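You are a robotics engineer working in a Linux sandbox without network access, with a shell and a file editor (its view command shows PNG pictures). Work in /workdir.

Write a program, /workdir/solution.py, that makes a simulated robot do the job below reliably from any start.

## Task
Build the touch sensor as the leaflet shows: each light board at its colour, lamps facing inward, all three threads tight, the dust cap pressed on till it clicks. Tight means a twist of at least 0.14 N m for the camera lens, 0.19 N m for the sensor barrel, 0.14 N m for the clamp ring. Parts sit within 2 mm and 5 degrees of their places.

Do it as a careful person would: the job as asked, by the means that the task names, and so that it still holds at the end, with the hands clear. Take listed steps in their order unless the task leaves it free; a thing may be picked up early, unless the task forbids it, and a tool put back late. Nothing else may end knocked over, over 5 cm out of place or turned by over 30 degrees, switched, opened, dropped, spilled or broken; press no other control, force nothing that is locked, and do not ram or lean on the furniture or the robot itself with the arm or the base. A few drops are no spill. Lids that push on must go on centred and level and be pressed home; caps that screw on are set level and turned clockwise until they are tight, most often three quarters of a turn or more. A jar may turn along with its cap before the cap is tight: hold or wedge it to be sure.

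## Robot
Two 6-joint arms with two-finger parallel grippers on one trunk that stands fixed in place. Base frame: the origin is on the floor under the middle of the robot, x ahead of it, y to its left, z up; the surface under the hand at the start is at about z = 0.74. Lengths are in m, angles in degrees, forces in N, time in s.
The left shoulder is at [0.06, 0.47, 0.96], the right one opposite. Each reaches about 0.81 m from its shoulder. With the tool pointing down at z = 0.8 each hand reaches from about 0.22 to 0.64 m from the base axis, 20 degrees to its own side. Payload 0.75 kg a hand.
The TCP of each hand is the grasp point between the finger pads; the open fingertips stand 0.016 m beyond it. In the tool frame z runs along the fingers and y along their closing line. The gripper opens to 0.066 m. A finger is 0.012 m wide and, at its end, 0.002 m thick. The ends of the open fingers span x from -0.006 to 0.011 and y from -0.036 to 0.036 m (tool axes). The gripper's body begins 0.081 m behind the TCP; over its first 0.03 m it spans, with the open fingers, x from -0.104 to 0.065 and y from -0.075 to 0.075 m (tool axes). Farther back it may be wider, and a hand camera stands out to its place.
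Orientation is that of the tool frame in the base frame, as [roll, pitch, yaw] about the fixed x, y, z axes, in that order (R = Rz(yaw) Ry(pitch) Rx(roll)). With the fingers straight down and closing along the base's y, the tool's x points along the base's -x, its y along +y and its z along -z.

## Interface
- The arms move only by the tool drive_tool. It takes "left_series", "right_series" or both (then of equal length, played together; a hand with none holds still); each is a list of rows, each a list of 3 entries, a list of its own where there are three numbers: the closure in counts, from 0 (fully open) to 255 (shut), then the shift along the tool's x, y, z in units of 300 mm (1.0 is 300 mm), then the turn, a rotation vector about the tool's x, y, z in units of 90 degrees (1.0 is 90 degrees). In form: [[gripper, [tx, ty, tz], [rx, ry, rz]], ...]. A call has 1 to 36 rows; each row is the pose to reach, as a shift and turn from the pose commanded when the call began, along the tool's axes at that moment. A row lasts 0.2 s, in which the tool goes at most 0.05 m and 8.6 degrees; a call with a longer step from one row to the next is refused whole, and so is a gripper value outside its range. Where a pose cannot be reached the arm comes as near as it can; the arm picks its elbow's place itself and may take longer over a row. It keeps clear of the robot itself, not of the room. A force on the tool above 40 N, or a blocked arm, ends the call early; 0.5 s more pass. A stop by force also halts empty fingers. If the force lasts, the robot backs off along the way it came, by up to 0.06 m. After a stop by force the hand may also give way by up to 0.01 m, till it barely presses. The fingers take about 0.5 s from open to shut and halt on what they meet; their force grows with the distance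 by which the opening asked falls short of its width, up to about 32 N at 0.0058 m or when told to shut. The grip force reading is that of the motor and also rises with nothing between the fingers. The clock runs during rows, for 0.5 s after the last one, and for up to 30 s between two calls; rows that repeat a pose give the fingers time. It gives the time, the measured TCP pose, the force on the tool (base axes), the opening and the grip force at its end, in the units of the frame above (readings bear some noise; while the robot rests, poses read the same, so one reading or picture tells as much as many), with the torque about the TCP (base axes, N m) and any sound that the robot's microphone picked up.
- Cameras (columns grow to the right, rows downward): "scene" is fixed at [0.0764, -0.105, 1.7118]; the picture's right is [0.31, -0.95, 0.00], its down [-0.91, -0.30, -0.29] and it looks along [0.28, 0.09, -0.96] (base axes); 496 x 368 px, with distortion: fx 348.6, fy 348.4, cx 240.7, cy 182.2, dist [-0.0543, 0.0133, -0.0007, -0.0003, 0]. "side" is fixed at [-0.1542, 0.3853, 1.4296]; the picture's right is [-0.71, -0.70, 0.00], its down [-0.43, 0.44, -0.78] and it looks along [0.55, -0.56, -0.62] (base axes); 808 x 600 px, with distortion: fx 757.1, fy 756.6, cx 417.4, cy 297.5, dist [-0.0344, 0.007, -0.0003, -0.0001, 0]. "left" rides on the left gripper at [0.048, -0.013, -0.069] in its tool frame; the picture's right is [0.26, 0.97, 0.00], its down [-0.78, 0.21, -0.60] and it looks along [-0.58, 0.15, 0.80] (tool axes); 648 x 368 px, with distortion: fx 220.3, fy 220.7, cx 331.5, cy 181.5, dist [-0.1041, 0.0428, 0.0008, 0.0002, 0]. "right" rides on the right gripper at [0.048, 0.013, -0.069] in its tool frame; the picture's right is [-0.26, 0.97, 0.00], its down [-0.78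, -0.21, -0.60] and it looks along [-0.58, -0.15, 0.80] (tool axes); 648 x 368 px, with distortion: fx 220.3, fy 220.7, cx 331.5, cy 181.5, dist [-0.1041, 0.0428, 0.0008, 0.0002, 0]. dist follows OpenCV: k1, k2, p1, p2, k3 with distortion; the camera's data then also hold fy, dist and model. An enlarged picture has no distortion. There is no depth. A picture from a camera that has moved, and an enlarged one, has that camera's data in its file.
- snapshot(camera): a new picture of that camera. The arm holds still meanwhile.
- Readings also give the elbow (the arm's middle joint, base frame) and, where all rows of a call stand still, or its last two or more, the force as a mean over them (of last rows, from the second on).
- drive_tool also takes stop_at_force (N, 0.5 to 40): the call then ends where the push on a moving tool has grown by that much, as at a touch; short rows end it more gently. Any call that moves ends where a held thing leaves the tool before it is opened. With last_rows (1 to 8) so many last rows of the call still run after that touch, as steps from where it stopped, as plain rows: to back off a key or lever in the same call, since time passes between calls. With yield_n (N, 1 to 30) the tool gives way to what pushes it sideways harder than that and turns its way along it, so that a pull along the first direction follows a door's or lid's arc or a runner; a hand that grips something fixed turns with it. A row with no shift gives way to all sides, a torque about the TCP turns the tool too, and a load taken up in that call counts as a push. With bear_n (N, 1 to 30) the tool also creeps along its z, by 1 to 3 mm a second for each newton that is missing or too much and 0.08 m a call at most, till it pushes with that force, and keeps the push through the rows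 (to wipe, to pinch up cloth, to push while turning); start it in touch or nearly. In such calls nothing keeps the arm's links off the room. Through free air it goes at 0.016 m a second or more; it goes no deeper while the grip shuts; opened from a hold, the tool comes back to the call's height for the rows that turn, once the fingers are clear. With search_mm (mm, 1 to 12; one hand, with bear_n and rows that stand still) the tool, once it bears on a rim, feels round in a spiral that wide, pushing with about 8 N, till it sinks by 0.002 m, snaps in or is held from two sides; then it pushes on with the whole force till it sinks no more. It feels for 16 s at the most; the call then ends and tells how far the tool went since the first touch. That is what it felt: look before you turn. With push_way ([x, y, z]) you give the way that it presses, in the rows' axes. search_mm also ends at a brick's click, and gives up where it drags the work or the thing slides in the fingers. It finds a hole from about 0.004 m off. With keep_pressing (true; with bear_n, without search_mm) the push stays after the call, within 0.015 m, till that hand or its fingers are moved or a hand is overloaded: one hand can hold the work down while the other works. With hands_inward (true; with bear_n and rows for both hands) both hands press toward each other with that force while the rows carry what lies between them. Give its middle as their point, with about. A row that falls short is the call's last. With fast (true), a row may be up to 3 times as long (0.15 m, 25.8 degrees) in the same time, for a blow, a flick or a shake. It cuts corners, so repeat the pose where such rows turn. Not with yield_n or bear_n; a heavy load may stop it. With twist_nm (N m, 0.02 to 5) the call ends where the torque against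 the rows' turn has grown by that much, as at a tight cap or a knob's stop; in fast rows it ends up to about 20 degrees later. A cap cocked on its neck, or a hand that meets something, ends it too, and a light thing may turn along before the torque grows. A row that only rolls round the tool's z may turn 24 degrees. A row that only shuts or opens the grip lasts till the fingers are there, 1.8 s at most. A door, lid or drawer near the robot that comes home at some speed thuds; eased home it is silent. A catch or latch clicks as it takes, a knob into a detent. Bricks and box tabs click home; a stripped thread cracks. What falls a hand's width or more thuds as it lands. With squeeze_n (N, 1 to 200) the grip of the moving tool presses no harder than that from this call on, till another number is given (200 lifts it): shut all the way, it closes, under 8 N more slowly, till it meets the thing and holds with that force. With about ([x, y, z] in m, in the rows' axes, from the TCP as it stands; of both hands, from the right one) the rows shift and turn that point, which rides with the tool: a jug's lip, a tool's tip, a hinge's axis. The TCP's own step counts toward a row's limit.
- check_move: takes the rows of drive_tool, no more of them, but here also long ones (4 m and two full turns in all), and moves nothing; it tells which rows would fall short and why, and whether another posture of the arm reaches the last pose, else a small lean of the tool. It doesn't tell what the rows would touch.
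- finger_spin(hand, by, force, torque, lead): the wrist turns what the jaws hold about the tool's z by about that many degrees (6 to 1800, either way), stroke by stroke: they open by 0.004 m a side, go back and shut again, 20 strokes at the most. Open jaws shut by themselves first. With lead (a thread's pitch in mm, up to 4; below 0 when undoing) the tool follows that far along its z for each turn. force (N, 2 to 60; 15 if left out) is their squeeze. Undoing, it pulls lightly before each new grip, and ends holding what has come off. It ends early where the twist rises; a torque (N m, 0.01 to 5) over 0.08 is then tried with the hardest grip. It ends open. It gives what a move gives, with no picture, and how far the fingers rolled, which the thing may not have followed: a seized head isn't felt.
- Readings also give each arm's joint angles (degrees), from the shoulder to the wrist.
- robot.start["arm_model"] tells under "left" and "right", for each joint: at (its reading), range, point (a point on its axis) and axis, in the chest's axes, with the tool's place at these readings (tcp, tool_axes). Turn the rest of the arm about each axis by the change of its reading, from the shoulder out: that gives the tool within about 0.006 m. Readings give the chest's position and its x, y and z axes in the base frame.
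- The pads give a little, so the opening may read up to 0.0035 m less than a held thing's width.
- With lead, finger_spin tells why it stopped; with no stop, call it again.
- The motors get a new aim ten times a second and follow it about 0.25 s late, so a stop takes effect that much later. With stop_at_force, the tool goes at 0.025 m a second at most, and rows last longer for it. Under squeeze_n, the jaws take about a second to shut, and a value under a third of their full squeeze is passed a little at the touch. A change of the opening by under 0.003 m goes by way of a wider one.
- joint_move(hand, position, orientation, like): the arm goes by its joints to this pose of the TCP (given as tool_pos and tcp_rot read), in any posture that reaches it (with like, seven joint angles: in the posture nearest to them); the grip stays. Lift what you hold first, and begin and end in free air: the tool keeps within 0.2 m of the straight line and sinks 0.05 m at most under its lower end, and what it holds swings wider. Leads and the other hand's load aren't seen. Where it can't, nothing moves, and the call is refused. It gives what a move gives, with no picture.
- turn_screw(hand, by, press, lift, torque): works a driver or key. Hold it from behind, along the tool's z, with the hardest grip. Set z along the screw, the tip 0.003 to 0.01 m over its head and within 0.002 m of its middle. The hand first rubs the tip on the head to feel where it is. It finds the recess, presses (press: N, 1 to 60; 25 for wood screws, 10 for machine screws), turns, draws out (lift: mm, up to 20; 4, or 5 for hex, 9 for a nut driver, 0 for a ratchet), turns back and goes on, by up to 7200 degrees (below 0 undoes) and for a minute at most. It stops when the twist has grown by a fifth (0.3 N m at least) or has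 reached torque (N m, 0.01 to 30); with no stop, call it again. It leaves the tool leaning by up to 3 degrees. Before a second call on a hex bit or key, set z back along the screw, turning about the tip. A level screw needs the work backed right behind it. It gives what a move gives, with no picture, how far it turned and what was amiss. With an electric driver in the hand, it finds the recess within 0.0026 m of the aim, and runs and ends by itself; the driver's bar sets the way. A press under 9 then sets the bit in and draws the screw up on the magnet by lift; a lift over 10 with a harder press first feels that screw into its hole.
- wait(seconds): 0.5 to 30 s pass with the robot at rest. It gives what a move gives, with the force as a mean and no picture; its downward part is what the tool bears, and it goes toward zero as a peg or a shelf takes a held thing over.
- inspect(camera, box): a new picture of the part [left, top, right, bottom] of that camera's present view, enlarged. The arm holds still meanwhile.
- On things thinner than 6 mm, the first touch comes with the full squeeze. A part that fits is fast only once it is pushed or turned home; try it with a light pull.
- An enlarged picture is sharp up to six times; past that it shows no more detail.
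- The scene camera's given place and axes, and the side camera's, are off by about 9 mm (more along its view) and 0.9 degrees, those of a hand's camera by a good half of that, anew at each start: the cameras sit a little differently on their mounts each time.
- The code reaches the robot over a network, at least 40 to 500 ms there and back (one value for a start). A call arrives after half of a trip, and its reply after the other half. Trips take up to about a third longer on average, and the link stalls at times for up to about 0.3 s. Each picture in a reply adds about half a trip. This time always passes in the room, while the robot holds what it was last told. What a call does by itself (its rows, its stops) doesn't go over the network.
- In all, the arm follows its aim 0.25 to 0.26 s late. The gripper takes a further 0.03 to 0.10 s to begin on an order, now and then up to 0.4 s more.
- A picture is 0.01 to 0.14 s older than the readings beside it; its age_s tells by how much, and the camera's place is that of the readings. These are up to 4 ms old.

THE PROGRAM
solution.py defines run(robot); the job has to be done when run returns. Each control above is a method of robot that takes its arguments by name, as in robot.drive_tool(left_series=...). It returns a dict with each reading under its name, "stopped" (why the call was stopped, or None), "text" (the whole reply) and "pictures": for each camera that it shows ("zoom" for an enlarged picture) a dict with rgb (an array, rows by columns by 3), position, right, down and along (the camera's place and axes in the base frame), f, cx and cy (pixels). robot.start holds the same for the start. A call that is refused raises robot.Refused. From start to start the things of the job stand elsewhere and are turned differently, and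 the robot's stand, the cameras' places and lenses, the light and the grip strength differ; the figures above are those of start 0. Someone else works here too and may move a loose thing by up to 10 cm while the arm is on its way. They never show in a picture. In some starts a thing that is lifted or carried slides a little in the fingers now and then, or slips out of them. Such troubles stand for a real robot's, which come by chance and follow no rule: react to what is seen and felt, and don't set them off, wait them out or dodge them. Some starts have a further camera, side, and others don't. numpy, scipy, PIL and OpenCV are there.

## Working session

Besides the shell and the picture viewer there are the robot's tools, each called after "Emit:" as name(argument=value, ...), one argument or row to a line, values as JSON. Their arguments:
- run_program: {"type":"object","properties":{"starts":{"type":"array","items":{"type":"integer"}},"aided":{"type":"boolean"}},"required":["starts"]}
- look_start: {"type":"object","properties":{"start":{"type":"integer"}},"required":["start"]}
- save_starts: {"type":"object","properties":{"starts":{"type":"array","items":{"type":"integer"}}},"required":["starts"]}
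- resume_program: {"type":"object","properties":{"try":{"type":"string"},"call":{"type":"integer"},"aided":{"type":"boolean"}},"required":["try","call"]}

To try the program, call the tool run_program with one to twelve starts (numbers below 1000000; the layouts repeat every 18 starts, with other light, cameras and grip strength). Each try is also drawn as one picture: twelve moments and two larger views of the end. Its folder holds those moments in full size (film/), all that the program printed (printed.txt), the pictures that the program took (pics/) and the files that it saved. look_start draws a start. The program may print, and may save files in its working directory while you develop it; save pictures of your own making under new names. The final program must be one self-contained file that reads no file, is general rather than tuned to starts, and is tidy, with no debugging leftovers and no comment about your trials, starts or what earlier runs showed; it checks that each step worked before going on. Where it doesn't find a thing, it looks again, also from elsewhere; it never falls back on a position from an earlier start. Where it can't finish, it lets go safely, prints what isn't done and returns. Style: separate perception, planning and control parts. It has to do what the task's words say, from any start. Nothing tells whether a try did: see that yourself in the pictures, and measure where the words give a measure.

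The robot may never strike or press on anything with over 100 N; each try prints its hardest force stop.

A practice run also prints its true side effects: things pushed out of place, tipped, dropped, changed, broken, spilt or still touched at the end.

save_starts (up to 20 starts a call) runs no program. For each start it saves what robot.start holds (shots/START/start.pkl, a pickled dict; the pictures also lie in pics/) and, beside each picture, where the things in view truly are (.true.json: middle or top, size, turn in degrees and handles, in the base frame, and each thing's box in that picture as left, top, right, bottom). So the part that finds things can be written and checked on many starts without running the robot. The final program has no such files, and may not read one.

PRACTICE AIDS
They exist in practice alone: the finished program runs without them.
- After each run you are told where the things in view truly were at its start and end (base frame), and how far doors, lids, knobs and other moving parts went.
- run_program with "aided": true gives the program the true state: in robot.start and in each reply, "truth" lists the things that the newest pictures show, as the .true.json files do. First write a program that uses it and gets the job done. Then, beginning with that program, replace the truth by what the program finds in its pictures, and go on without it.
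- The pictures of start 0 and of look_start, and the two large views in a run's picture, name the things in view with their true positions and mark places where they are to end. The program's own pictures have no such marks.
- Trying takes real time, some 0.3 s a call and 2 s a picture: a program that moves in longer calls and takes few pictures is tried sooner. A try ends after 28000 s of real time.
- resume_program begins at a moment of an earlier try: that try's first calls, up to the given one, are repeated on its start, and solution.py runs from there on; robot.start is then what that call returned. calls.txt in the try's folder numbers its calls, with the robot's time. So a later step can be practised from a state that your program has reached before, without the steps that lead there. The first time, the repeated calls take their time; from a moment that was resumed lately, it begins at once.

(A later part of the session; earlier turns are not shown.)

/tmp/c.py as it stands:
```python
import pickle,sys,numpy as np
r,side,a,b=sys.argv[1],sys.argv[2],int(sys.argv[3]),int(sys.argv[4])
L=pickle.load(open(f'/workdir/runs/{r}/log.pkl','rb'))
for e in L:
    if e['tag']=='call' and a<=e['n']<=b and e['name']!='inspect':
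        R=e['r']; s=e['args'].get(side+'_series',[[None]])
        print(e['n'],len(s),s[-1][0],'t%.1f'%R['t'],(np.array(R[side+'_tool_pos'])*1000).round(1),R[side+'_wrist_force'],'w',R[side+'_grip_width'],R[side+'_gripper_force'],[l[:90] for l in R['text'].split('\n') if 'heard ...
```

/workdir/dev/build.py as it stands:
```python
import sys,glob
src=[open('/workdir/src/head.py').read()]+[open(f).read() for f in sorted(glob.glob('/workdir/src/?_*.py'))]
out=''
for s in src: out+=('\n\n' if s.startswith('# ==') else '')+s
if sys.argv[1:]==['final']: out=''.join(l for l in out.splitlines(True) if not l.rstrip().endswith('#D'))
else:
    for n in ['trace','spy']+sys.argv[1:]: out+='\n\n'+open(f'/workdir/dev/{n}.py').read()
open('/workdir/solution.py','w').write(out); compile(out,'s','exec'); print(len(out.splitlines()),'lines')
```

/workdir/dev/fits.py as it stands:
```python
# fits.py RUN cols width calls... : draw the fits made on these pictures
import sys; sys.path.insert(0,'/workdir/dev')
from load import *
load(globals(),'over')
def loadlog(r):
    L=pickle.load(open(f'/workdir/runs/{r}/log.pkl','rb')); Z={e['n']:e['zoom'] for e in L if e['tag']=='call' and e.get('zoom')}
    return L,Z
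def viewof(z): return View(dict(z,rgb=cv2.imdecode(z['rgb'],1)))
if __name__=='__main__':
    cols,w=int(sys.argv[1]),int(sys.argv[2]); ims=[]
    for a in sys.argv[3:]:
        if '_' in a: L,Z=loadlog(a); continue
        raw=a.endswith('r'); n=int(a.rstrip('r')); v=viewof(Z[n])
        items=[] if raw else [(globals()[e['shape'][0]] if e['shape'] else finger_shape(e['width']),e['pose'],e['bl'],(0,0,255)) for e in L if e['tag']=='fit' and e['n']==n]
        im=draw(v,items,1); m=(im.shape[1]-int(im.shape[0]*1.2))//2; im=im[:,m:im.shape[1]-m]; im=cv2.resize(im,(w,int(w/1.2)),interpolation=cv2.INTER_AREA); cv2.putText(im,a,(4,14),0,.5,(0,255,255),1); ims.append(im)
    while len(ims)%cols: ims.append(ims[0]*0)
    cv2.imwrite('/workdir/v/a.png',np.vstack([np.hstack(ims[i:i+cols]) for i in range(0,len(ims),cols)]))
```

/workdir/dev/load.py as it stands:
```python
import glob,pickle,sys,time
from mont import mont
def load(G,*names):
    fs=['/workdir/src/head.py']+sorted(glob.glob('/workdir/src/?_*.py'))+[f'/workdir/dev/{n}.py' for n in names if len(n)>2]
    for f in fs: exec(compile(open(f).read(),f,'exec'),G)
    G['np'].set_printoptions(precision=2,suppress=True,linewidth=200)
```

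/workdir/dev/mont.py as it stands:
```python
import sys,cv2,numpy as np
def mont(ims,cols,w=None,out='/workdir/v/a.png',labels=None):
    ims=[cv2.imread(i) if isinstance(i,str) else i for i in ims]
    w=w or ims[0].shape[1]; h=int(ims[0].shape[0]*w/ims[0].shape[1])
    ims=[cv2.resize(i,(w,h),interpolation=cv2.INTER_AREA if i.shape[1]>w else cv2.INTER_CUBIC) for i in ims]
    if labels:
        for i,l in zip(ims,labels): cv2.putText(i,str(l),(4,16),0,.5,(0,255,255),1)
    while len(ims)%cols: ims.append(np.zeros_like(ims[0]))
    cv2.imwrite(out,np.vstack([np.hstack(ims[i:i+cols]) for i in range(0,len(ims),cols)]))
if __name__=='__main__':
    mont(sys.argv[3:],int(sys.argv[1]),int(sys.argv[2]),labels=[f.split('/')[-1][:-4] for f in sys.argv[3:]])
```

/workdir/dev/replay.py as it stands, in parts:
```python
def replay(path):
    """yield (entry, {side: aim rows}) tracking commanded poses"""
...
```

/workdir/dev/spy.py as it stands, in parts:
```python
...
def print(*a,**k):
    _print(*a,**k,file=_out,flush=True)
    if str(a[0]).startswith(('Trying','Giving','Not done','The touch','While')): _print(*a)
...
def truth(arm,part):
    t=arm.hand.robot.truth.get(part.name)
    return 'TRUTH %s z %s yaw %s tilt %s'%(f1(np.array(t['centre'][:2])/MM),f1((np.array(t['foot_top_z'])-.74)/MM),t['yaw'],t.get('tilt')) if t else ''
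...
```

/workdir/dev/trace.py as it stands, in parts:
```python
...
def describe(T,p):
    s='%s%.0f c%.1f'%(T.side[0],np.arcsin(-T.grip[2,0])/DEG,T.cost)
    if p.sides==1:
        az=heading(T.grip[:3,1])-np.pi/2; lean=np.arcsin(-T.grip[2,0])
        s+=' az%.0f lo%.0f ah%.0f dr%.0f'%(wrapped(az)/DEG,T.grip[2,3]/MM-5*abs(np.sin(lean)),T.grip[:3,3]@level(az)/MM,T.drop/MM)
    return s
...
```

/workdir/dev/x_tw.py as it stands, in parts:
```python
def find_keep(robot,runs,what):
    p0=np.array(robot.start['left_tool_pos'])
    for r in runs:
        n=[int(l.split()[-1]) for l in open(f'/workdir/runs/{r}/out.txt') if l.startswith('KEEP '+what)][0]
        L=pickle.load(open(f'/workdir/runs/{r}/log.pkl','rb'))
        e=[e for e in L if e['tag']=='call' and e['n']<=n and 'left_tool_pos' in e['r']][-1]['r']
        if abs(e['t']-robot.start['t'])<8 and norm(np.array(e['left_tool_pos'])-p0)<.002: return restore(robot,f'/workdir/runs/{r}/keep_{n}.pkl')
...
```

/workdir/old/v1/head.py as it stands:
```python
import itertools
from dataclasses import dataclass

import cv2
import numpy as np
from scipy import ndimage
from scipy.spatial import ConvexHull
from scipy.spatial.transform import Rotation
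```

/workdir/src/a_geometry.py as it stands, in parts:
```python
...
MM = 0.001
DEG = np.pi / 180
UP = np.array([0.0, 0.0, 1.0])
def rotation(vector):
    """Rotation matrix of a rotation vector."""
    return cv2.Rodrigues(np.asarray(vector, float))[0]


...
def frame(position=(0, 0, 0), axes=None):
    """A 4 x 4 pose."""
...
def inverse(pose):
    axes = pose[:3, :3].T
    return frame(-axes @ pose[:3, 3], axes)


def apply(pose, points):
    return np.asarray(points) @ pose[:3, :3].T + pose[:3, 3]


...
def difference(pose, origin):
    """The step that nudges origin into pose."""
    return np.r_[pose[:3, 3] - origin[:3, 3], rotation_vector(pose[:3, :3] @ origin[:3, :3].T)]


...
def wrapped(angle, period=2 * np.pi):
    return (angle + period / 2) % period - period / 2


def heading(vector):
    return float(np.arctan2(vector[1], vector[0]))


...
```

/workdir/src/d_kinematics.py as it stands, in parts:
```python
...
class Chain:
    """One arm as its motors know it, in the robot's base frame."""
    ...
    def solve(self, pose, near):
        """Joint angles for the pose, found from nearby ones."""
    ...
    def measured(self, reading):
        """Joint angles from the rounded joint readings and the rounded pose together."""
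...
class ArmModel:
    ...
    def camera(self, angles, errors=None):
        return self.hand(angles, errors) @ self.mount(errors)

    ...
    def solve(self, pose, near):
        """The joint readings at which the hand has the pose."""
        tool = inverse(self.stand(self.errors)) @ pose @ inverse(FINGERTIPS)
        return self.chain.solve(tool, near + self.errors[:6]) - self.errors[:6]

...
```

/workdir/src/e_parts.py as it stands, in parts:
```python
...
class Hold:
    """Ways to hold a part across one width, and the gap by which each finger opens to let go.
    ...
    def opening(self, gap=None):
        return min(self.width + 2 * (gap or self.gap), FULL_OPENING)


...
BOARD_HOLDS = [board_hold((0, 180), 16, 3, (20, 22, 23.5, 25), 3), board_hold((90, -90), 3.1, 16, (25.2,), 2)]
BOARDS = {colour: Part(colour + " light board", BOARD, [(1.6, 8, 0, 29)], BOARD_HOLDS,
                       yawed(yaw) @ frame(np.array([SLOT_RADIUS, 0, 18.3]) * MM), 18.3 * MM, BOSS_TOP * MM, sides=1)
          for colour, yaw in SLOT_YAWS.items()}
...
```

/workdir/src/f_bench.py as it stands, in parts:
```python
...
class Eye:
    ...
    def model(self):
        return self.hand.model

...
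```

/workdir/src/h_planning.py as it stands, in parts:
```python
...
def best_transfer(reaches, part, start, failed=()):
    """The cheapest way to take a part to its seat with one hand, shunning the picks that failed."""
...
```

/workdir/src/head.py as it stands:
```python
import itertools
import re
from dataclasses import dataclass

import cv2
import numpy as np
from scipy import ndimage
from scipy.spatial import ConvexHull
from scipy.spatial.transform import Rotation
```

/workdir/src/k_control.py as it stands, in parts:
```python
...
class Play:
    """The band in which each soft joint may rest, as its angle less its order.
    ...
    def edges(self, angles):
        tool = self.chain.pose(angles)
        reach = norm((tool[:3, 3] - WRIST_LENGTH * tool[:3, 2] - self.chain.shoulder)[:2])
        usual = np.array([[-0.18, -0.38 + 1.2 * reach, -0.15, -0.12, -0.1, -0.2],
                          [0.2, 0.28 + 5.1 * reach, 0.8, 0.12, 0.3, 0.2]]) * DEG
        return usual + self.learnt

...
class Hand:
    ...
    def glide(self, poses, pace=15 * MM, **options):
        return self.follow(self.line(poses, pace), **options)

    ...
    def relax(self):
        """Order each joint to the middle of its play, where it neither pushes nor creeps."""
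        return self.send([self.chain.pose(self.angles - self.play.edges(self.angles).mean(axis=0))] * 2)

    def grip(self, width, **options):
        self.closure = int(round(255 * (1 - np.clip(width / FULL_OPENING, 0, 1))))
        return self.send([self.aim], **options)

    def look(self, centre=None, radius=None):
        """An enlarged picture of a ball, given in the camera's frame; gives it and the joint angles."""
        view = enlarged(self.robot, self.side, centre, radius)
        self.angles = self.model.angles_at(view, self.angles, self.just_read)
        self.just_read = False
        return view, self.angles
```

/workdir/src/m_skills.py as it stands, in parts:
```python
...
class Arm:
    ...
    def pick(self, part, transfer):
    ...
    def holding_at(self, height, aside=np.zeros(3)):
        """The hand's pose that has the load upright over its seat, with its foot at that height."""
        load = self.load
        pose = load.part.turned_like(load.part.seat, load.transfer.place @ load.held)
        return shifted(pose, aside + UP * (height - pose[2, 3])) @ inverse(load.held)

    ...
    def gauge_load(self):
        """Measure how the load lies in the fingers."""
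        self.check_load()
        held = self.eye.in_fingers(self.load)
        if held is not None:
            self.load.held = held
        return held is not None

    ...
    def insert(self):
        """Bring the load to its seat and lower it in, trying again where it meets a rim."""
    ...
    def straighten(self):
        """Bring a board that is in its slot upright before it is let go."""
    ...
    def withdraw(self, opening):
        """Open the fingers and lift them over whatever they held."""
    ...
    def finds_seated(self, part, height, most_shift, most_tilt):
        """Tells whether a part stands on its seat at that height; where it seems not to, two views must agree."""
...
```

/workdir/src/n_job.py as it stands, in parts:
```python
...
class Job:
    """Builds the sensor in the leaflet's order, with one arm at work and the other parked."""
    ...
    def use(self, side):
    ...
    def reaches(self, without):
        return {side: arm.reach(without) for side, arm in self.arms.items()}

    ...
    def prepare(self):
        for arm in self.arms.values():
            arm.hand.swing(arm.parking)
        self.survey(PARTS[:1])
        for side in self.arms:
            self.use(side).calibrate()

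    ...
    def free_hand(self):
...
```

View /workdir/v/a.png

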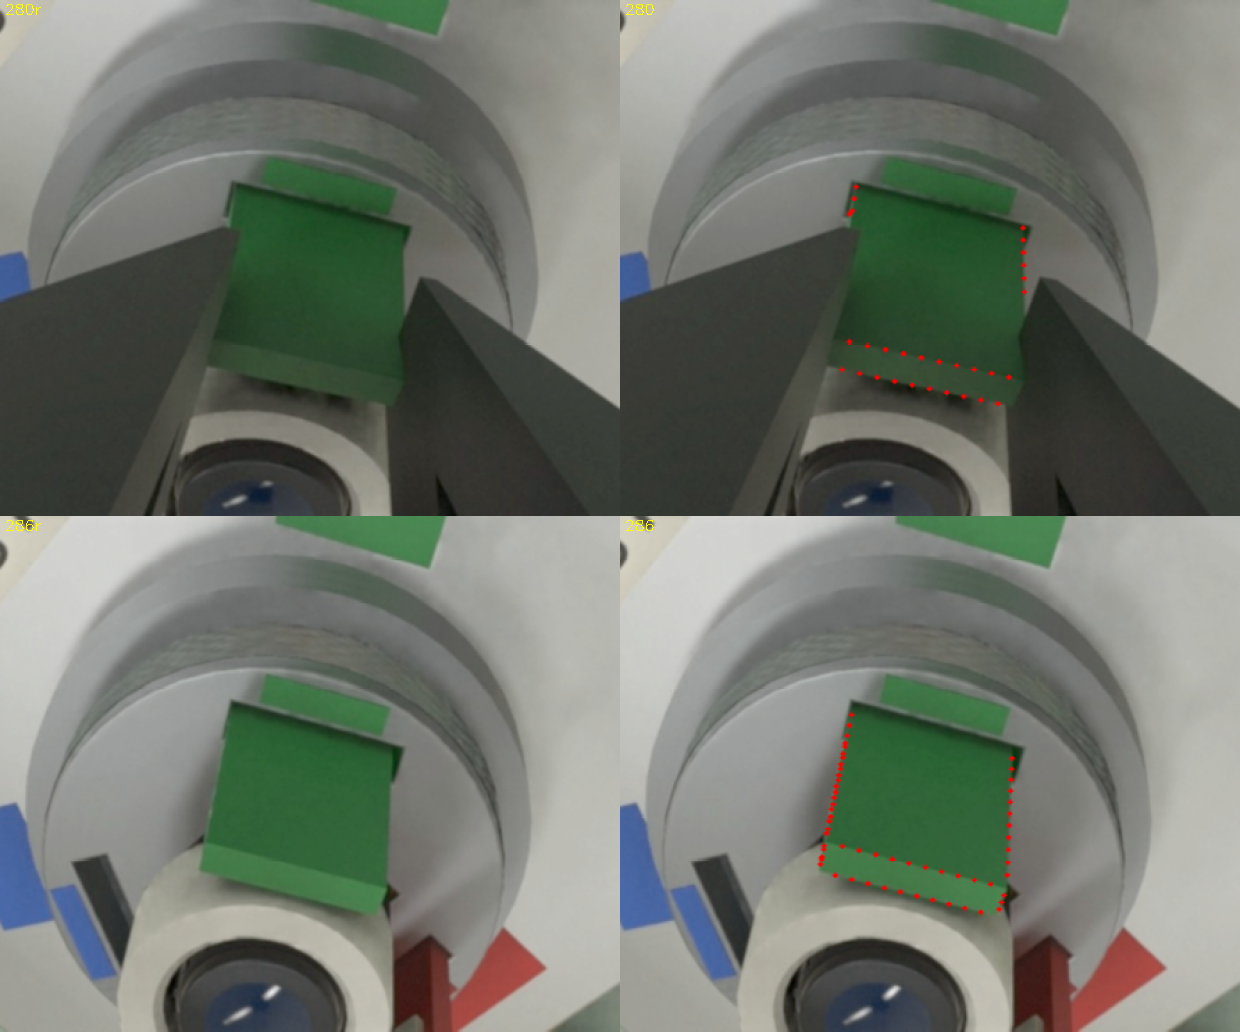

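```bash
cd /workdir; cat > dev/x_rel.py <<'EOF'
def go(robot):
    job=Job(robot); job.prepare(); part=BOARDS['green']
    h0=BOARD_HOLDS[0]
    part.holds=[Hold(h0.width,h0.gap,[w for w in h0.ways if w[1]==0 and abs(wrapped(heading(w[0][:3,1])-np.pi/2))>2 and w[0][2,0]<0 and w[0][2,3]/MM-5*abs(w[0][2,0])<22.5])]
    for i in range(12):
        v=i%3
        try:
            t=best_transfer(job.reaches(part),part,job.bench.places[part]); arm=job.use(t.side); h=arm.hand
            def tilt():
                h.look(apply(inverse(h.model.camera(h.angles)),part.seat[:3,3]+UP*.015),.03); return robot.truth[part.name]['tilt']
            arm.pick(part,t); arm.insert(); arm.straighten()
            if v==2:
                p=arm.holding_at(part.rest)@arm.load.held
                h.glide([p@frame(axes=rotation(np.array([0,2*DEG,0])))@inverse(arm.load.held)],pace=1.2*MM); arm.gauge_load()
            d=difference(inverse(part.seat)@arm.load_pose,np.eye(4)); o=[robot.truth[part.name]['tilt']]
            job.bench.places[part]=arm.load_pose; arm.load=None
            h.relax(); o.append(tilt())
            if v==1: h.grip(0,squeeze_n=2); o.append(tilt())
            h.grip(t.hold.opening()); o.append(tilt())
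            arm.withdraw(t.hold.opening()); arm.finds_seated(part,part.rest,3*MM,9*DEG); o.append(robot.truth[part.name]['tilt'])
            _print(v,describe(t,part) if i<2 else '','x%.1f z%.1f t%.1f'%(d[0]/MM,d[2]/MM,d[4]/DEG),o,'%.1f'%(difference(inverse(part.seat)@job.bench.places[part],np.eye(4))[4]/DEG))
        except Trouble as e:
            _print(e); job.free_hand()
EOF
python3 dev/build.py x_rel
```

```text
2179 lines
```

Emit:
run_program(
  starts=[14,0,6],
  aided=true,
)

```text
start 14: the program ran to its end; ended at 701 s after 462 calls; force stops 0; side effects: none; picture: runs/038_start14/film.png
truly, at the start (base frame, m): camera module middle [0.355, -0.108, 0.751], turned -12.0 degrees; diffuser ring middle [0.55, 0.249, 0.746], turned 172.0 degrees; red light board middle [0.392, 0.202, 0.76], turned -90.0 degrees; green light board middle [0.392, 0.298, 0.76], turned -90.0 degrees; blue light board middle [0.392, 0.25, 0.76], turned -90.0 degrees; clear window middle [0.476, 0.283, 0.746], turned -157.0 degrees; gel dome middle [0.505, -0.14, 0.749], turned 92.0 degrees; camera lens middle [0.463, 0.211, 0.746], turned 133.0 degrees; sensor barrel middle [0.562, 0.177, 0.761], turned -6.0 degrees; clamp ring middle [0.523, -0.061, 0.749], turned -59.0 degrees; dust cap middle [0.568, 0.084, 0.749], turned -65.0 degrees; tennis ball middle [0.573, 0.355, 0.777], turned -90.0 degrees; orange plug middle [0.494, 0.458, 0.746], turned -90.0 degrees; orange lead middle [0.396, 0.5, 0.743]; orange plug middle [0.494, 0.542, 0.746], turned -90.0 degrees; sensor leaflet middle [0.743, 0.097, 0.873], turned -83.0 degrees
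truly, at the end (base frame, m): camera module middle [0.355, -0.108, 0.751], turned -12.0 degrees; diffuser ring middle [0.55, 0.249, 0.746], turned 172.0 degrees; red light board middle [0.392, 0.202, 0.76], turned -90.0 degrees; green light board middle [0.49, 0.114, 0.772], turned 30.0 degrees; blue light board middle [0.392, 0.25, 0.76], turned -90.0 degrees; clear window middle [0.476, 0.283, 0.746], turned -157.0 degrees; gel dome middle [0.505, -0.14, 0.749], turned 92.0 degrees; camera lens middle [0.463, 0.211, 0.746], turned 133.0 degrees; sensor barrel middle [0.562, 0.177, 0.761], turned -6.0 degrees; clamp ring middle [0.523, -0.061, 0.749], turned -59.0 degrees; dust cap middle [0.568, 0.084, 0.749], turned -65.0 degrees; sensor leaflet middle [0.743, 0.097, 0.873], turned -83.0 degrees; tennis ball middle [0.573, 0.355, 0.777], turned -90.0 degrees; orange plug middle [0.494, 0.458, 0.746], turned -90.0 degrees; orange lead middle [0.396, 0.5, 0.743]; orange plug middle [0.494, 0.542, 0.746], turned -90.0 degrees
0 l10 c0.1 az-180 lo22 ah0 dr0 x0.0 z2.0 t0.4 [1, 1, 0, 0] 0.3
1 l10 c0.1 az-180 lo20 ah5 dr0 x0.6 z0.3 t-1.5 [2, 2, 1, 0, 0] 0.2
2  x-0.1 z0.4 t1.6 [1, 1, 0, 0] 0.5
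0  x-0.1 z0.4 t-1.5 [3, 3, 0, 0] 0.5
1  x-0.2 z0.7 t0.2 [1, 1, 1, 0, 0] -0.0
2  x-0.8 z0.3 t1.8 [1, 1, 0, 0] 0.8
0  x0.2 z0.4 t-1.1 [1, 2, 0, 0] 0.4
1  x0.4 z0.4 t-0.0 [1, 2, 1, 0, 0] 0.2
2  x0.3 z0.6 t2.0 [1, 1, 0, 0] 0.7
0  x0.1 z0.5 t-1.2 [3, 3, 7, 7] -5.3
1  x-0.0 z0.4 t-0.4 [2, 2, 2, 0, 0] 0.5
2  x0.3 z-0.0 t0.7 [1, 1, 0, 0] 0.2
real 987 s, cpu 28 s, sim 700 s, 462 calls

start 0: the program ran to its end; ended at 686 s after 467 calls; force stops 0; side effects: none; picture: runs/038_start0/film.png
truly, at the start (base frame, m): camera module middle [0.388, 0.206, 0.751], turned 84.0 degrees; diffuser ring middle [0.431, -0.028, 0.746], turned 125.0 degrees; red light board middle [0.392, 0.052, 0.76], turned -90.0 degrees; green light board middle [0.392, 0.148, 0.76], turned -90.0 degrees; blue light board middle [0.392, 0.1, 0.76], turned -90.0 degrees; clear window middle [0.569, -0.029, 0.746], turned 2.0 degrees; gel dome middle [0.313, -0.251, 0.749], turned 27.0 degrees; camera lens middle [0.381, -0.262, 0.746], turned -161.0 degrees; sensor barrel middle [0.461, 0.134, 0.761], turned 140.0 degrees; clamp ring middle [0.415, -0.098, 0.749], turned -83.0 degrees; dust cap middle [0.462, -0.182, 0.749], turned 97.0 degrees; tennis ball middle [0.573, 0.205, 0.777], turned -90.0 degrees; orange lead middle [0.396, 0.35, 0.743]; orange plug middle [0.494, 0.308, 0.746], turned -90.0 degrees; sensor leaflet middle [0.76, -0.06, 0.873], turned -81.0 degrees; white cloth tray middle [0.558, -0.475, 0.757], turned -90.0 degrees
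truly, at the end (base frame, m): camera module middle [0.388, 0.206, 0.751], turned 84.0 degrees; diffuser ring middle [0.431, -0.028, 0.746], turned 125.0 degrees; red light board middle [0.392, 0.052, 0.76], turned -90.0 degrees; green light board middle [0.49, -0.035, 0.773], turned 30.0 degrees; blue light board middle [0.392, 0.1, 0.76], turned -90.0 degrees; clear window middle [0.569, -0.029, 0.746], turned 2.0 degrees; gel dome middle [0.313, -0.251, 0.749], turned 27.0 degrees; camera lens middle [0.381, -0.262, 0.746], turned -161.0 degrees; sensor barrel middle [0.461, 0.134, 0.761], turned 140.0 degrees; clamp ring middle [0.415, -0.098, 0.749], turned -83.0 degrees; dust cap middle [0.462, -0.182, 0.749], turned 97.0 degrees; tennis ball middle [0.573, 0.205, 0.777], turned -90.0 degrees; sensor leaflet middle [0.76, -0.06, 0.873], turned -81.0 degrees; orange plug middle [0.494, 0.308, 0.746], turned -90.0 degrees; white cloth tray middle [0.558, -0.475, 0.757], turned -90.0 degrees; orange lead middle [0.396, 0.35, 0.743]
0 l35 c1.9 az-180 lo22 ah5 dr0 x0.7 z0.5 t-1.8 [2, 1, 4, 4] -2.7
1 l35 c1.7 az-180 lo20 ah0 dr0 x-0.0 z0.1 t-1.3 [2, 2, 2, 0, 0] 0.7
2  x-0.3 z0.0 t2.1 [2, 2, 0, 0] 0.4
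0  x-0.3 z0.7 t-0.9 [2, 2, 0, 0] 0.4
1  x0.1 z0.5 t-0.4 [1, 1, 0, 0, 0] 0.8
2  x-0.3 z-0.2 t1.5 [1, 1, 2, 2] -1.1
0  x0.2 z-0.1 t-0.8 [2, 2, 0, 0] 0.6
1  x0.7 z-0.0 t-1.1 [1, 1, 1, 6, 6] -4.6
2  x-0.2 z-0.4 t2.4 [2, 2, 0, 0] 0.1
0  x0.6 z0.3 t-0.9 [2, 2, 6, 6] -4.9
1  x0.3 z0.0 t-1.3 [2, 2, 1, 0, 0] 0.8
2  x-0.3 z-0.1 t2.0 [2, 2, 0, 0] 0.3
real 1003 s, cpu 30 s, sim 686 s, 467 calls

start 6: the program ran to its end; ended at 699 s after 502 calls; force stops 0; side effects: none; picture: runs/038_start6/film.png
truly, at the start (base frame, m): camera module middle [0.528, 0.352, 0.751], turned 167.0 degrees; diffuser ring middle [0.488, 0.285, 0.746], turned 74.0 degrees; red light board middle [0.442, 0.152, 0.76], turned -90.0 degrees; green light board middle [0.442, 0.248, 0.76], turned -90.0 degrees; blue light board middle [0.442, 0.2, 0.76], turned -90.0 degrees; clear window middle [0.396, -0.051, 0.746], turned 4.0 degrees; gel dome middle [0.488, -0.143, 0.749], turned -51.0 degrees; camera lens middle [0.398, 0.119, 0.746], turned 137.0 degrees; sensor barrel middle [0.537, 0.183, 0.761], turned -7.0 degrees; clamp ring middle [0.604, -0.033, 0.749], turned -21.0 degrees; dust cap middle [0.624, -0.13, 0.749], turned 126.0 degrees; orange lead middle [0.446, 0.45, 0.743]; tennis ball middle [0.623, 0.305, 0.777], turned -90.0 degrees; orange plug middle [0.544, 0.408, 0.746], turned -90.0 degrees
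truly, at the end (base frame, m): camera module middle [0.528, 0.352, 0.751], turned 167.0 degrees; diffuser ring middle [0.488, 0.285, 0.746], turned 74.0 degrees; red light board middle [0.442, 0.152, 0.76], turned -90.0 degrees; green light board middle [0.54, 0.065, 0.772], turned 30.0 degrees; blue light board middle [0.442, 0.2, 0.76], turned -90.0 degrees; clear window middle [0.396, -0.051, 0.746], turned 4.0 degrees; gel dome middle [0.488, -0.143, 0.749], turned -51.0 degrees; camera lens middle [0.398, 0.119, 0.746], turned 137.0 degrees; sensor barrel middle [0.537, 0.183, 0.761], turned -7.0 degrees; clamp ring middle [0.604, -0.033, 0.749], turned -21.0 degrees; dust cap middle [0.624, -0.13, 0.749], turned 126.0 degrees; sensor leaflet middle [0.797, 0.116, 0.873], turned -98.0 degrees; tennis ball middle [0.623, 0.305, 0.777], turned -90.0 degrees; orange plug middle [0.544, 0.408, 0.746], turned -90.0 degrees; orange lead middle [0.446, 0.45, 0.743]; orange plug middle [0.544, 0.492, 0.746], turned -90.0 degrees
0 l30 c0.5 az-180 lo22 ah4 dr0 x0.4 z0.5 t-0.2 [0, 0, 0, 0] 0.1
1 l30 c0.5 az-180 lo20 ah0 dr0 x0.3 z0.3 t-0.9 [2, 2, 3, 4, 4] -1.5
2  x0.1 z0.2 t1.1 [1, 1, 0, 0] 0.7
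0  x0.3 z-0.0 t-0.2 [1, 1, 0, 0] 0.7
1  x0.5 z0.0 t-0.2 [1, 1, 1, 0, 0] 0.9
2  x0.3 z-0.1 t2.1 [2, 2, 0, 0] 0.5
0  x1.1 z0.2 t-0.8 [1, 1, 0, 0] 1.2
1  x0.8 z0.3 t-1.1 [2, 2, 2, 0, 0] 0.3
2  x0.4 z0.1 t1.8 [2, 1, 0, 0] 0.8
0  x0.5 z0.5 t-1.0 [1, 1, 0, 0] 0.6
1  x1.0 z0.2 t-0.1 [0, 0, 0, 0, 0] 0.8
2  x0.9 z-0.0 t2.5 [3, 3, 0, 0] 0.5
real 1011 s, cpu 27 s, sim 698 s, 502 calls
```

```bash
cd /workdir; python3 /tmp/c.py 033_start4 left 580 608 | cut -c1-110; cat dev/replay.py; sed -n 1,75p src/d_kinematics.py
```

```text
580 34 0 t1175.4 [445.3 140.  814.5] [-18.6, 22.8, 2.6] w 0.066 0.0 
583 1 204 t1179.5 [445.4 139.3 814.7] [-11.0, 13.0, 2.4] w 0.0138 0.1 
584 7 204 t1181.8 [445.3 138.4 797.8] [5.2, -5.7, 4.2] w 0.0138 0.0 
585 5 204 t1183.7 [444.8 139.2 797. ] [-14.5, 16.3, 2.9] w 0.0138 0.1 
586 3 204 t1185.2 [445.3 138.4 796.6] [-10.2, 12.1, 4.7] w 0.0138 0.0 
587 2 204 t1186.5 [446.4 137.2 795.2] [2.9, -3.2, 5.4] w 0.0138 0.0 
588 2 204 t1187.8 [444.7 139.3 790.6] [8.6, -8.9, 2.4] w 0.0138 0.1 
589 1 255 t1189.0 [443.9 139.9 788.2] [1.9, -1.9, 2.7] w 0.0031 31.8 
590 9 255 t1191.7 [445.5 138.6 813.5] [5.8, -7.4, -7.0] w 0.0034 19.7 
591 36 255 t1199.9 [531.7 -15.5 847. ] [-22.1, 26.9, 0.8] w 0.0034 20.2 
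592 5 255 t1201.8 [529.7 -17.6 835.4] [1.7, -0.6, 4.8] w 0.0034 19.3 
595 12 255 t1206.6 [528.8 -16.8 819.3] [-10.3, 12.2, 3.6] w 0.0034 19.8 
596 7 255 t1208.9 [531.1 -14.5 807. ] [-12.6, 14.0, 4.0] w 0.0034 19.7 
597 6 255 t1211.0 [531.1 -15.  807.2] [1.8, -0.4, -7.7] w 0.0034 19.6 
598 6 255 t1213.1 [530.5 -17.3 808.9] [25.1, -29.9, -6.0] w 0.0034 20.0 
599 4 255 t1215.3 [531.5 -18.1 806.6] [-16.0, 16.6, 11.2] w 0.0034 20.1 
600 6 255 t1217.4 [531.2 -15.1 802.8] [14.1, -18.0, -4.3] w 0.0034 20.2 
602 32 255 t1223.5 [532.7 -15.6 799. ] [-16.8, 20.0, 6.9] w 0.0034 20.0 
604 15 255 t1226.3 [533.6 -19.6 793.7] [14.2, -19.0, 22.7] w 0.0036 17.5 
606 28 255 t1228.9 [535.1 -22.6 789.8] [9.7, -12.2, 3.2] w 0.0036 17.5 ['stopped in row 3 (left hand): the for
608 2 255 t1231.0 [535.1 -22.4 790.2] [8.8, -11.0, 2.8] w 0.0034 17.3 
def replay(path):
    """yield (entry, {side: aim rows}) tracking commanded poses"""
    L=pickle.load(open(path,'rb')); s0=L[0]['r']; aim={h:read_pose(s0,h) for h in('left','right')}; out=[]
    for e in L[1:]:
        if e['tag']=='call':
            a=e['args']; e['rows']={}
            if e['name']=='joint_move': aim[a['hand']]=frame(a['position'],Rotation.from_euler('xyz',a['orientation'],degrees=True).as_matrix())
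            if e['name']=='drive_tool':
                for h in aim:
                    if h+'_series' in a:
                        e['rows'][h]=[aim[h]@frame(np.array(r[1])*.3,rotation(np.array(r[2])*90*DEG)) for r in a[h+'_series']]; aim[h]=e['rows'][h][-1]
                        if e['r']['stopped']: aim[h]=read_pose(e['r'],h)
            e['aim']=dict(aim)
        out.append(e)
    return s0,out
def torques(K,r):
    h=K.side; T,J=K.motion(K.measured(r)); w=np.r_[r.get(h+'_mean force',r[h+'_wrist_force']),r[h+'_ft_torque']]
    return J.T@np.r_[w[:3],w[3:]+np.cross(-.2*T[:3,2],w[:3])]
# ======================================================================
# Kinematics
# ======================================================================
JOINTS = [0, 1, 3, 4, 5, 6]
WRIST_LENGTH = 0.2


def read_pose(reading, side):
    axes = Rotation.from_euler("xyz", reading[side + "_tcp_rot"], degrees=True).as_matrix()
    return frame(reading[side + "_tool_pos"], axes)


class Chain:
    """One arm as its motors know it, in the robot's base frame."""

    def __init__(self, start, side):
        model, chest = start["arm_model"][side], np.array(start["chest position"])
        self.side = side
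        self.rest = np.array(model["at"])[JOINTS] * DEG
        self.limits = np.array(model["range"])[JOINTS] * DEG
        self.axes = np.array([unit(axis) for axis in np.array(model["axis"])[JOINTS]])
        self.points = np.array(model["point"])[JOINTS] + chest
        self.tool = frame(model["tcp"] + chest, Rotation.from_matrix(np.transpose(model["tool_axes"])).as_matrix())
        self.shoulder = self.points[1]
        self.links = [norm(self.points[2] - self.points[1]), norm(self.points[4] - self.points[2])]
        probes = self.bends(np.array([self.pose(self.rest + step) for step in np.r_[np.zeros((1, 6)), np.eye(6) * DEG]]))
        self.rest_bends, self.senses = probes[0], np.sign(wrapped(np.diag(probes[1:] - probes[0])))

    def motion(self, angles):
        """The tool's pose and how its shift and turn follow each joint."""
        turn, shift = np.eye(3), np.zeros(3)
        axes, points = np.empty((6, 3)), np.empty((6, 3))
        for i, change in enumerate(angles - self.rest):
            axes[i], points[i] = turn @ self.axes[i], turn @ self.points[i] + shift
            turn = turn @ rotation(self.axes[i] * change)
            shift = points[i] - turn @ self.points[i]
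        pose = frame(shift, turn) @ self.tool
        return pose, np.r_[np.cross(axes, pose[:3, 3] - points).T, axes.T]

    def pose(self, angles):
        return self.motion(angles)[0]

    def bends(self, tools):
        """Waist, shoulder, elbow and wrist angles for many poses, from the arm's triangle."""
        wrist = tools[:, :3, 3] - WRIST_LENGTH * tools[:, :3, 2] - self.shoulder
        upper, fore = self.links
        reach = np.linalg.norm(wrist, axis=1)
        waist = np.arctan2(wrist[:, 1], wrist[:, 0])
        raised = np.arccos(np.clip((upper ** 2 + reach ** 2 - fore ** 2) / (2 * upper * reach), -1, 1))
        dip = -np.arcsin(wrist[:, 2] / reach) - raised
        elbow = np.arccos(np.clip((reach ** 2 - upper ** 2 - fore ** 2) / (2 * upper * fore), -1, 1))
        forearm = Rotation.from_euler("ZY", np.c_[waist, dip + elbow]).as_matrix()
        local = forearm.transpose(0, 2, 1) @ tools[:, :3, :3]
        return np.c_[waist, dip, elbow, np.arctan2(local[:, 1, 2], -local[:, 2, 2]),
                     np.arccos(np.clip(local[:, 0, 2], -1, 1)), np.arctan2(local[:, 0, 1], -local[:, 0, 0])]

    def postures(self, tools):
        """Joint angles for many poses; the elbow is straight for those out of reach."""
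        return wrapped(self.rest + self.senses * (self.bends(tools) - self.rest_bends))

    def solve(self, pose, near):
        """Joint angles for the pose, found from nearby ones."""
        angles = np.array(near, float)
        for _ in range(30):
            here, jacobian = self.motion(angles)
            miss = difference(pose, here)
            if np.abs(miss).max() < 1e-6:
                break
            step = np.linalg.solve(jacobian.T @ jacobian + 1e-7 * np.eye(6), jacobian.T @ miss)
            angles += step * min(1.0, 0.4 / np.abs(step).max())
        return angles

    def measured(self, reading):
        """Joint angles from the rounded joint readings and the rounded pose together."""
        angles = np.array(reading[self.side + "_joint angles"])[JOINTS] * DEG
```

```bash
cd /workdir; cat > /tmp/l.py <<'EOF'
import sys; sys.path.insert(0,'/workdir/dev')
from load import *
load(globals(),'replay')
r,side,a,b=sys.argv[1],sys.argv[2],int(sys.argv[3]),int(sys.argv[4])
s0,E=replay(f'/workdir/runs/{r}/log.pkl'); K=Chain(s0,side); P=Play(K); prev=None
for e in E:
    if e['tag']=='call' and e['name'] in('drive_tool','joint_move'):
        q=K.measured(e['r'])
        if a<=e['n']<=b:
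            o=K.solve(e['aim'][side],q); print(e['n'],'q',(q/DEG).round(1),'dq',((q-prev)/DEG).round(1),'lag',((q-o)/DEG).round(2),'band2',(P.edges(q)[:,1]/DEG).round(2))
        prev=q
EOF
python3 /tmp/l.py 033_start4 left 560 606 | tr -s ' '
```

```text
560 q [ 41.3 52.5 54.5 11.2 46.4 -26.7] dq [-0. 0.9 0.1 0.2 -1. -0.3] lag [ 0.14 0.81 -0.91 -0.38 1.23 0.42] band2 [0.29 3.14]
563 q [ 41.1 53.9 55.1 11.9 44.8 -28. ] dq [-0.2 1.4 0.6 0.7 -1.6 -1.3] lag [ 0.11 0.74 -0.33 -0.26 0.95 0.03] band2 [0.29 3.14]
564 q [ 41.3 55.3 54.3 12.7 43. -28.8] dq [ 0.2 1.4 -0.8 0.8 -1.8 -0.8] lag [-0.2 0.6 -0.32 0.21 0.27 -0.41] band2 [0.3 3.15]
565 q [ 41.3 55.3 54.4 12.3 44.2 -28.1] dq [ 0. -0. 0.1 -0.4 1.2 0.7] lag [-0.01 3.5 -0.63 0.19 0.81 -0.26] band2 [0.3 3.15]
566 q [ 41.3 55.2 54.9 12.3 43.1 -28.4] dq [-0. -0.1 0.5 -0. -1.1 -0.3] lag [ 0.15 0.74 -0.16 -0.15 0.6 0.04] band2 [0.29 3.15]
567 q [ 41.2 55.6 54.3 12.4 43. -28.2] dq [-0.1 0.3 -0.6 0.1 -0.1 0.2] lag [ 0.16 0.69 0.28 -0.14 0.55 -0.15] band2 [0.3 3.15]
568 q [ 41.2 55.6 54.4 12.1 43.3 -28. ] dq [-0. 0. 0.1 -0.3 0.3 0.2] lag [-0.12 3.38 -0.67 -0.46 0.52 0.47] band2 [0.3 3.15]
569 q [ 41.2 55.5 54.7 12.6 43.2 -28.8] dq [-0. -0.1 0.3 0.5 -0.1 -0.8] lag [-0.13 0.72 -0.42 0.02 0.37 -0.33] band2 [0.29 3.15]
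570 q [ 41.2 55.6 54.6 12.6 43.2 -28.8] dq [-0. 0. -0.1 0. 0. 0. ] lag [-0.17 0.21 -0.21 0.01 0.67 -0.26] band2 [0.29 3.15]
571 q [ 41.2 55.7 54.4 12.6 43.1 -28.8] dq [ 0.1 0.2 -0.2 0. -0.1 0. ] lag [-0.14 -0.15 -0.21 -0.02 0.82 -0.18] band2 [0.3 3.15]
572 q [ 41.2 56.5 54.2 12.6 42.9 -28.7] dq [-0. 0.8 -0.1 -0. -0.1 0. ] lag [-0.13 0.52 -0.41 -0.1 0.85 -0.06] band2 [0.3 3.15]
574 q [ 41.2 56.5 54.2 12.7 42.9 -28.8] dq [-0. 0. -0. 0.1 -0. -0.1] lag [-0.01 2.01 -0.1 0.03 0.36 -0.17] band2 [0.3 3.15]
575 q [ 41.2 56.5 54.2 12.9 43. -28.9] dq [-0. -0. -0. 0.2 0.1 -0.1] lag [-0.02 2.01 -0.12 0.2 0.44 -0.29] band2 [0.3 3.15]
576 q [ 41.2 54.2 53.5 12.2 46. -27.9] dq [-0. -2.3 -0.7 -0.7 3. 1. ] lag [ 0.04 3.43 0.31 0.25 0.36 -0.42] band2 [0.3 3.16]
577 q [ 41.1 54. 53.3 12.1 46. -27.7] dq [-0. -0.2 -0.2 -0.1 -0. 0.2] lag [ 0.01 3.22 0.1 0.15 0.32 -0.18] band2 [0.3 3.16]
580 q [ 49. 58.2 47.7 -22. 96.7 139.8] dq [ 7.9 4.3 -5.6 -34.1 50.7 167.5] lag [-0.2 0.94 -0.23 0.19 0.52 -0.6 ] band2 [0.31 3.21]
583 q [ 49. 58.3 47.5 -22. 96.7 139.9] dq [ 0. 0.1 -0.2 0. 0. 0.1] lag [-0.16 1. -0.42 0.2 0.55 -0.47] band2 [0.31 3.21]
584 q [ 49.2 60.4 46.9 -22.2 95.8 140.3] dq [ 0.2 2.1 -0.6 -0.2 -0.9 0.4] lag [-0.23 0.45 -0.41 0.15 0.22 -0.31] band2 [0.31 3.22]
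585 q [ 49.3 60.7 46.5 -22.4 96.3 140. ] dq [ 0.1 0.3 -0.3 -0.2 0.5 -0.3] lag [-0.13 0.76 0.21 0.07 0.22 -0.19] band2 [0.31 3.23]
586 q [ 49.3 60.8 46.5 -22.4 96.1 140. ] dq [ 0. 0. -0.1 0. -0.2 0. ] lag [-0.1 0.54 0.01 0.08 0.37 -0.33] band2 [0.31 3.23]
587 q [ 49.3 60.8 46.5 -22.4 95.5 140. ] dq [ 0. 0.1 0. -0. -0.6 0. ] lag [-0.08 0.55 -0.45 0.06 0.29 -0.49] band2 [0.31 3.23]
588 q [ 49.3 60.8 47.5 -22.4 94.9 140.3] dq [ 0. 0. 1. -0. -0.6 0.3] lag [-0.06 0.94 -0.5 0.04 0.33 -0.48] band2 [0.31 3.22]
589 q [ 49.3 60.8 48. -22.5 94.5 140.5] dq [ 0.1 0. 0.5 -0.1 -0.4 0.2] lag [ 0.01 0.95 0.01 -0.06 -0.07 -0.26] band2 [0.31 3.21]
590 q [ 49.2 58.5 47.5 -22.4 96.6 139.6] dq [-0.1 -2.3 -0.5 0.1 2.1 -0.9] lag [-0.02 3.22 0.01 0.25 0.12 0.03] band2 [0.31 3.22]
591 q [ 48.8 58.2 40.9 -12.9 53.2 21.9] dq [ -0.4 -0.3 -6.6 9.5 -43.4 -117.7] lag [-0.04 0.63 0.37 0.2 0.43 -0.2 ] band2 [0.32 3.25]
592 q [ 49.1 59.1 41.3 -13.3 52.1 22.4] dq [ 0.3 0.9 0.4 -0.4 -1.1 0.5] lag [-0.18 0.92 -0.93 0.32 1.09 -0.56] band2 [0.32 3.25]
595 q [ 50. 61.8 38.9 -16.5 53.8 24.9] dq [ 0.8 2.7 -2.4 -3.2 1.7 2.5] lag [-0.17 1.06 -0.77 0.38 1.08 -0.35] band2 [0.32 3.27]
596 q [ 49.7 62.6 39.8 -17. 52.2 25.3] dq [-0.3 0.8 0.8 -0.5 -1.6 0.4] lag [ 0.19 1.03 -0.84 0.18 1.18 -0.3 ] band2 [0.32 3.27]
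597 q [ 49.7 62.6 39.8 -16.7 52. 24.9] dq [-0. -0. 0. 0.3 -0.2 -0.4] lag [-0.23 3.69 -0.88 0.41 1.25 -0.45] band2 [0.32 3.27]
598 q [ 49.9 62.3 40.4 -17.3 51.1 25.7] dq [ 0.3 -0.3 0.6 -0.6 -0.9 0.9] lag [-0.09 3.38 -0.3 -0.08 0.45 0.04] band2 [0.32 3.27]
599 q [ 49.9 62.9 39.5 -17.2 51.3 25.5] dq [-0. 0.7 -0.9 0.1 0.2 -0.2] lag [ 0.38 1.18 -0.14 -0.36 0.09 0.35] band2 [0.32 3.27]
600 q [ 49.7 62.9 40.2 -17. 51.2 25.4] dq [-0.2 -0.1 0.7 0.2 -0.1 -0.1] lag [ 0.2 3.99 -0.55 -0.15 -0.04 0.29] band2 [0.32 3.27]
602 q [ 49.7 69.6 26.4 -15.4 62. 23.2] dq [ 0. 6.7 -13.8 1.6 10.8 -2.2] lag [-0.15 -1.44 11.17 -0.93 -8.76 1.1 ] band2 [0.34 3.34]
604 q [ 50. 67.7 31.9 -16.8 56. 24. ] dq [ 0.3 -1.9 5.5 -1.4 -5.9 0.8] lag [ 0.23 -6.3 16.93 -2.65 -14.47 2.37] band2 [0.33 3.32]
606 q [ 49.9 66.2 36.4 -17.6 50.7 23.5] dq [-0. -1.5 4.5 -0.8 -5.3 -0.5] lag [-0.02 -0.05 0.1 0.09 -0.07 -0.09] band2 [0.33 3.29]
```

```bash
cd /workdir; cat > /tmp/k.py <<'EOF'
import sys,gzip,glob,pickle,types,io
class Any:
    def __init__(s,*a,**k): pass
    def __setstate__(s,d): pass
    def __call__(s,*a,**k): return Any()
class U(pickle.Unpickler):
    def find_class(s,m,n):
        return super().find_class(m,n) if m.startswith(('numpy','builtins','copyreg','collections')) and n!='getattr' else Any
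for r in sys.argv[1:]:
    ks=sorted(glob.glob(f'/workdir/runs/{r}/keep_*.pkl'),key=lambda s:int(s.split('_')[-1][:-4])); print(r,end=': ')
    for k in ks[4:]:
        t=U(gzip.open(k,'rb')).load()[2]
        print(''.join(str(t[c+' light board'].get('tilt','?')) for c in('red','green','blue')),end=' ')
    print()
EOF
python3 /tmp/k.py $(cd runs; ls -d 033*)
```

```text
033_start0: 000 000 040 000 000 000 000 000 000 000 000 
033_start1: 000 000 000 000 000 000 000 000 000 000 000 
033_start14: 000 000 050 050 050 050 050 050 050 050 050 
033_start2: 000 000 000 070 070 070 070 070 070 070 070 
033_start3: 
033_start4: 000 000 040 304 004 004 004 004 004 004 004 
033_start6: 000 000 030 700 704 704 704 704 704 704 704 
033_start8: 000 000 000 860 760 760 760 760 760 760 760 
```

```bash
cd /workdir; for r in 033_start8 033_start6 033_start2; do sed -n '/^PLACE blue/,/^PLACE sensor/p' runs/$r/out.txt | grep -v -E "travel|base 0" | cut -c1-130 | tail -n +4| head -24; done; n8=$(grep -o "see#[0-9]* blue" runs/033_start8/out.txt | tail -3 | tr -dc '0-9\n' | tr '\n' ' '); n6=$(grep -o "see#[0-9]* blue" runs/033_start6/out.txt | tail -3 | tr -dc '0-9\n'| tr '\n' ' '); python3 dev/fits.py 3 440 033_start8 $(for n in $n8; do echo ${n}r; done) 033_start6 $(for n in $n6; do echo ${n}r; done)
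```

```text
  at grip [-0.   0.3 -2.1][ 0.3  0.2 -0.3]
  gripped 1.8 19.8
   see#387 blue light board held 0.82 48 [ 1.3  0.4 -0.3][-0.5  3.3 -0.3]
   sunk#388 to 43.7 [-0.9 -0.3 40.9][0.1 0.2 0.2]
   sunk#389 to 30.2 [-0.7  2.  28.7][0.4 0.3 0.2]
   lined up#393 [0.4 0.2 2.9][-0.1 -0.   0.1]
   inside#395 [-0.1 -1.4 -0.6][-0.1 -0.2  0. ]
   see#396 blue light board held 0.77 41 [-1.1 -0.2  0.2][ 0.3 -2.1  0.6]
   entered#396 [-0.1 -0.9 -1.1][ 1.5  1.4 -0.3]
   straighten [ 0.6 -0.5  2.8][-2.   0.5 -0.3]
   see#402 blue light board 0.74 90 [ 1.1 -0.1  1.3][ 0.2 -2.8  0.2]
  INSPECT blue light board [-0.5  1.   1.3][2.4 1.5 0.2] TRUTH [489. -15.] z [18. 47.] yaw 150.0 tilt 0
KEEP place sensor barrel call 402
PLACE sensor barrel r30 c0.7 t 781
  at grip [ 1.  -1.3  0.4][-0.1 -0.1 -0.4]
  gripped 2.0 20.4
   see#323 blue light board held 0.91 42 [-0.8  1.  -1.6][-1.8 -0.7  0.8]
   sunk#324 to 43.2 [-0.9  1.8 40.3][0.4 0.3 0.1]
   sunk#325 to 30.2 [-0.4  0.4 29.7][ 0.1  0.1 -0. ]
   lined up#325 [-0.3  0.3  4. ][ 0.1  0.1 -0. ]
   inside#327 [-0.   0.1 -1.9][ 0.1  0.1 -0. ]
   see#328 blue light board held 0.91 22 [ 0.1  0.1 -0.1][0.  0.5 0.1]
   entered#328 [-0.1 -0.  -2. ][ 0.4  0.5 -0.1]
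   straighten [ 0.  -0.3  2. ][-0.6  0.1 -0.1]
   see#334 blue light board 0.87 70 [-0.2 -0.4 -0.2][ 0.1 -0.3 -0.2]
  INSPECT blue light board [ 0.5  0.  -0.2][ 0.2  0.2 -0.2] TRUTH [540.  35.] z [18. 47.] yaw 150.0 tilt 0
KEEP place sensor barrel call 334
PLACE sensor barrel l30 c1.1 t 609
  at grip [0.2 0.  0.7][-0.3  0.  -0.2]
  gripped 2.0 20.5
   see#321 blue light board held 0.96 48 [-0.9 -0.  -0.2][ 0.3 -0.2  0.4]
   sunk#322 to 43.6 [-1.3  0.1 42.7][-0.   0.1  0.3]
   sunk#323 to 30.2 [-0.3  1.3 27.8][-0.   0.2  0.2]
   lined up#327 [0.7 0.  3.8][-0. -0.  0.]
   see#332 blue light board held 0.88 45 [ 0.1  1.  -2.6][-2.3  2.  -0.2]
   sunk#333 to 30.2 [-0.8  1.4 28.8][0.1 0.2 0. ]
   lined up#334 [ 0.6 -0.   2.8][0.  0.1 0.1]
   see#338 blue light board held 0.94 45 [-0.5 -0.4  0.9][ 1.2 -1.4  0. ]
   sunk#339 to 30.2 [-1.4  1.6 27. ][ 0.2  0.3 -0. ]
   lined up#343 [ 1.  -0.2  5.3][-0.1  0.   0.1]
   see#348 blue light board held 0.93 49 [ 0.8 -0.2  0.8][ 0.2 -0.6  0.3]
   sunk#349 to 30.2 [-0.1  2.4 27.4][0.1 0.4 0.2]
   lined up#353 [0.6 1.7 1.6][ 0.3 -0.1 -0.3]
   see#357 blue light board held 0.92 45 [ 0.1  0.3 -0.8][-0.5  1.5 -0. ]
   sunk#358 to 30.2 [-1.6  0.9 27.9][-0.1  0.1  0.1]
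   lined up#359 [0.2 0.5 0.8][0.5 0.3 0.1]
   inside#362 [ 0.1 -1.3  0.2][ 0.1 -0.  -0.3]
   see#363 blue light board held 0.91 28 [ 0.9  0.6 -1.5][-1.1  4.6  0. ]
   entered#363 [ 0.5 -1.4  1.2][3.3 3.4 0. ]
   straighten [ 0.4 -0.8  5.1][-4.6  1.2  0. ]
   see#365 blue light board held 1.00 22 [-0.6 -0.2  0.5][ 0.5 -1.5  0. ]
   straighten [-0.4  0.   3.8][ 1.3 -0.2 -0.1]
```

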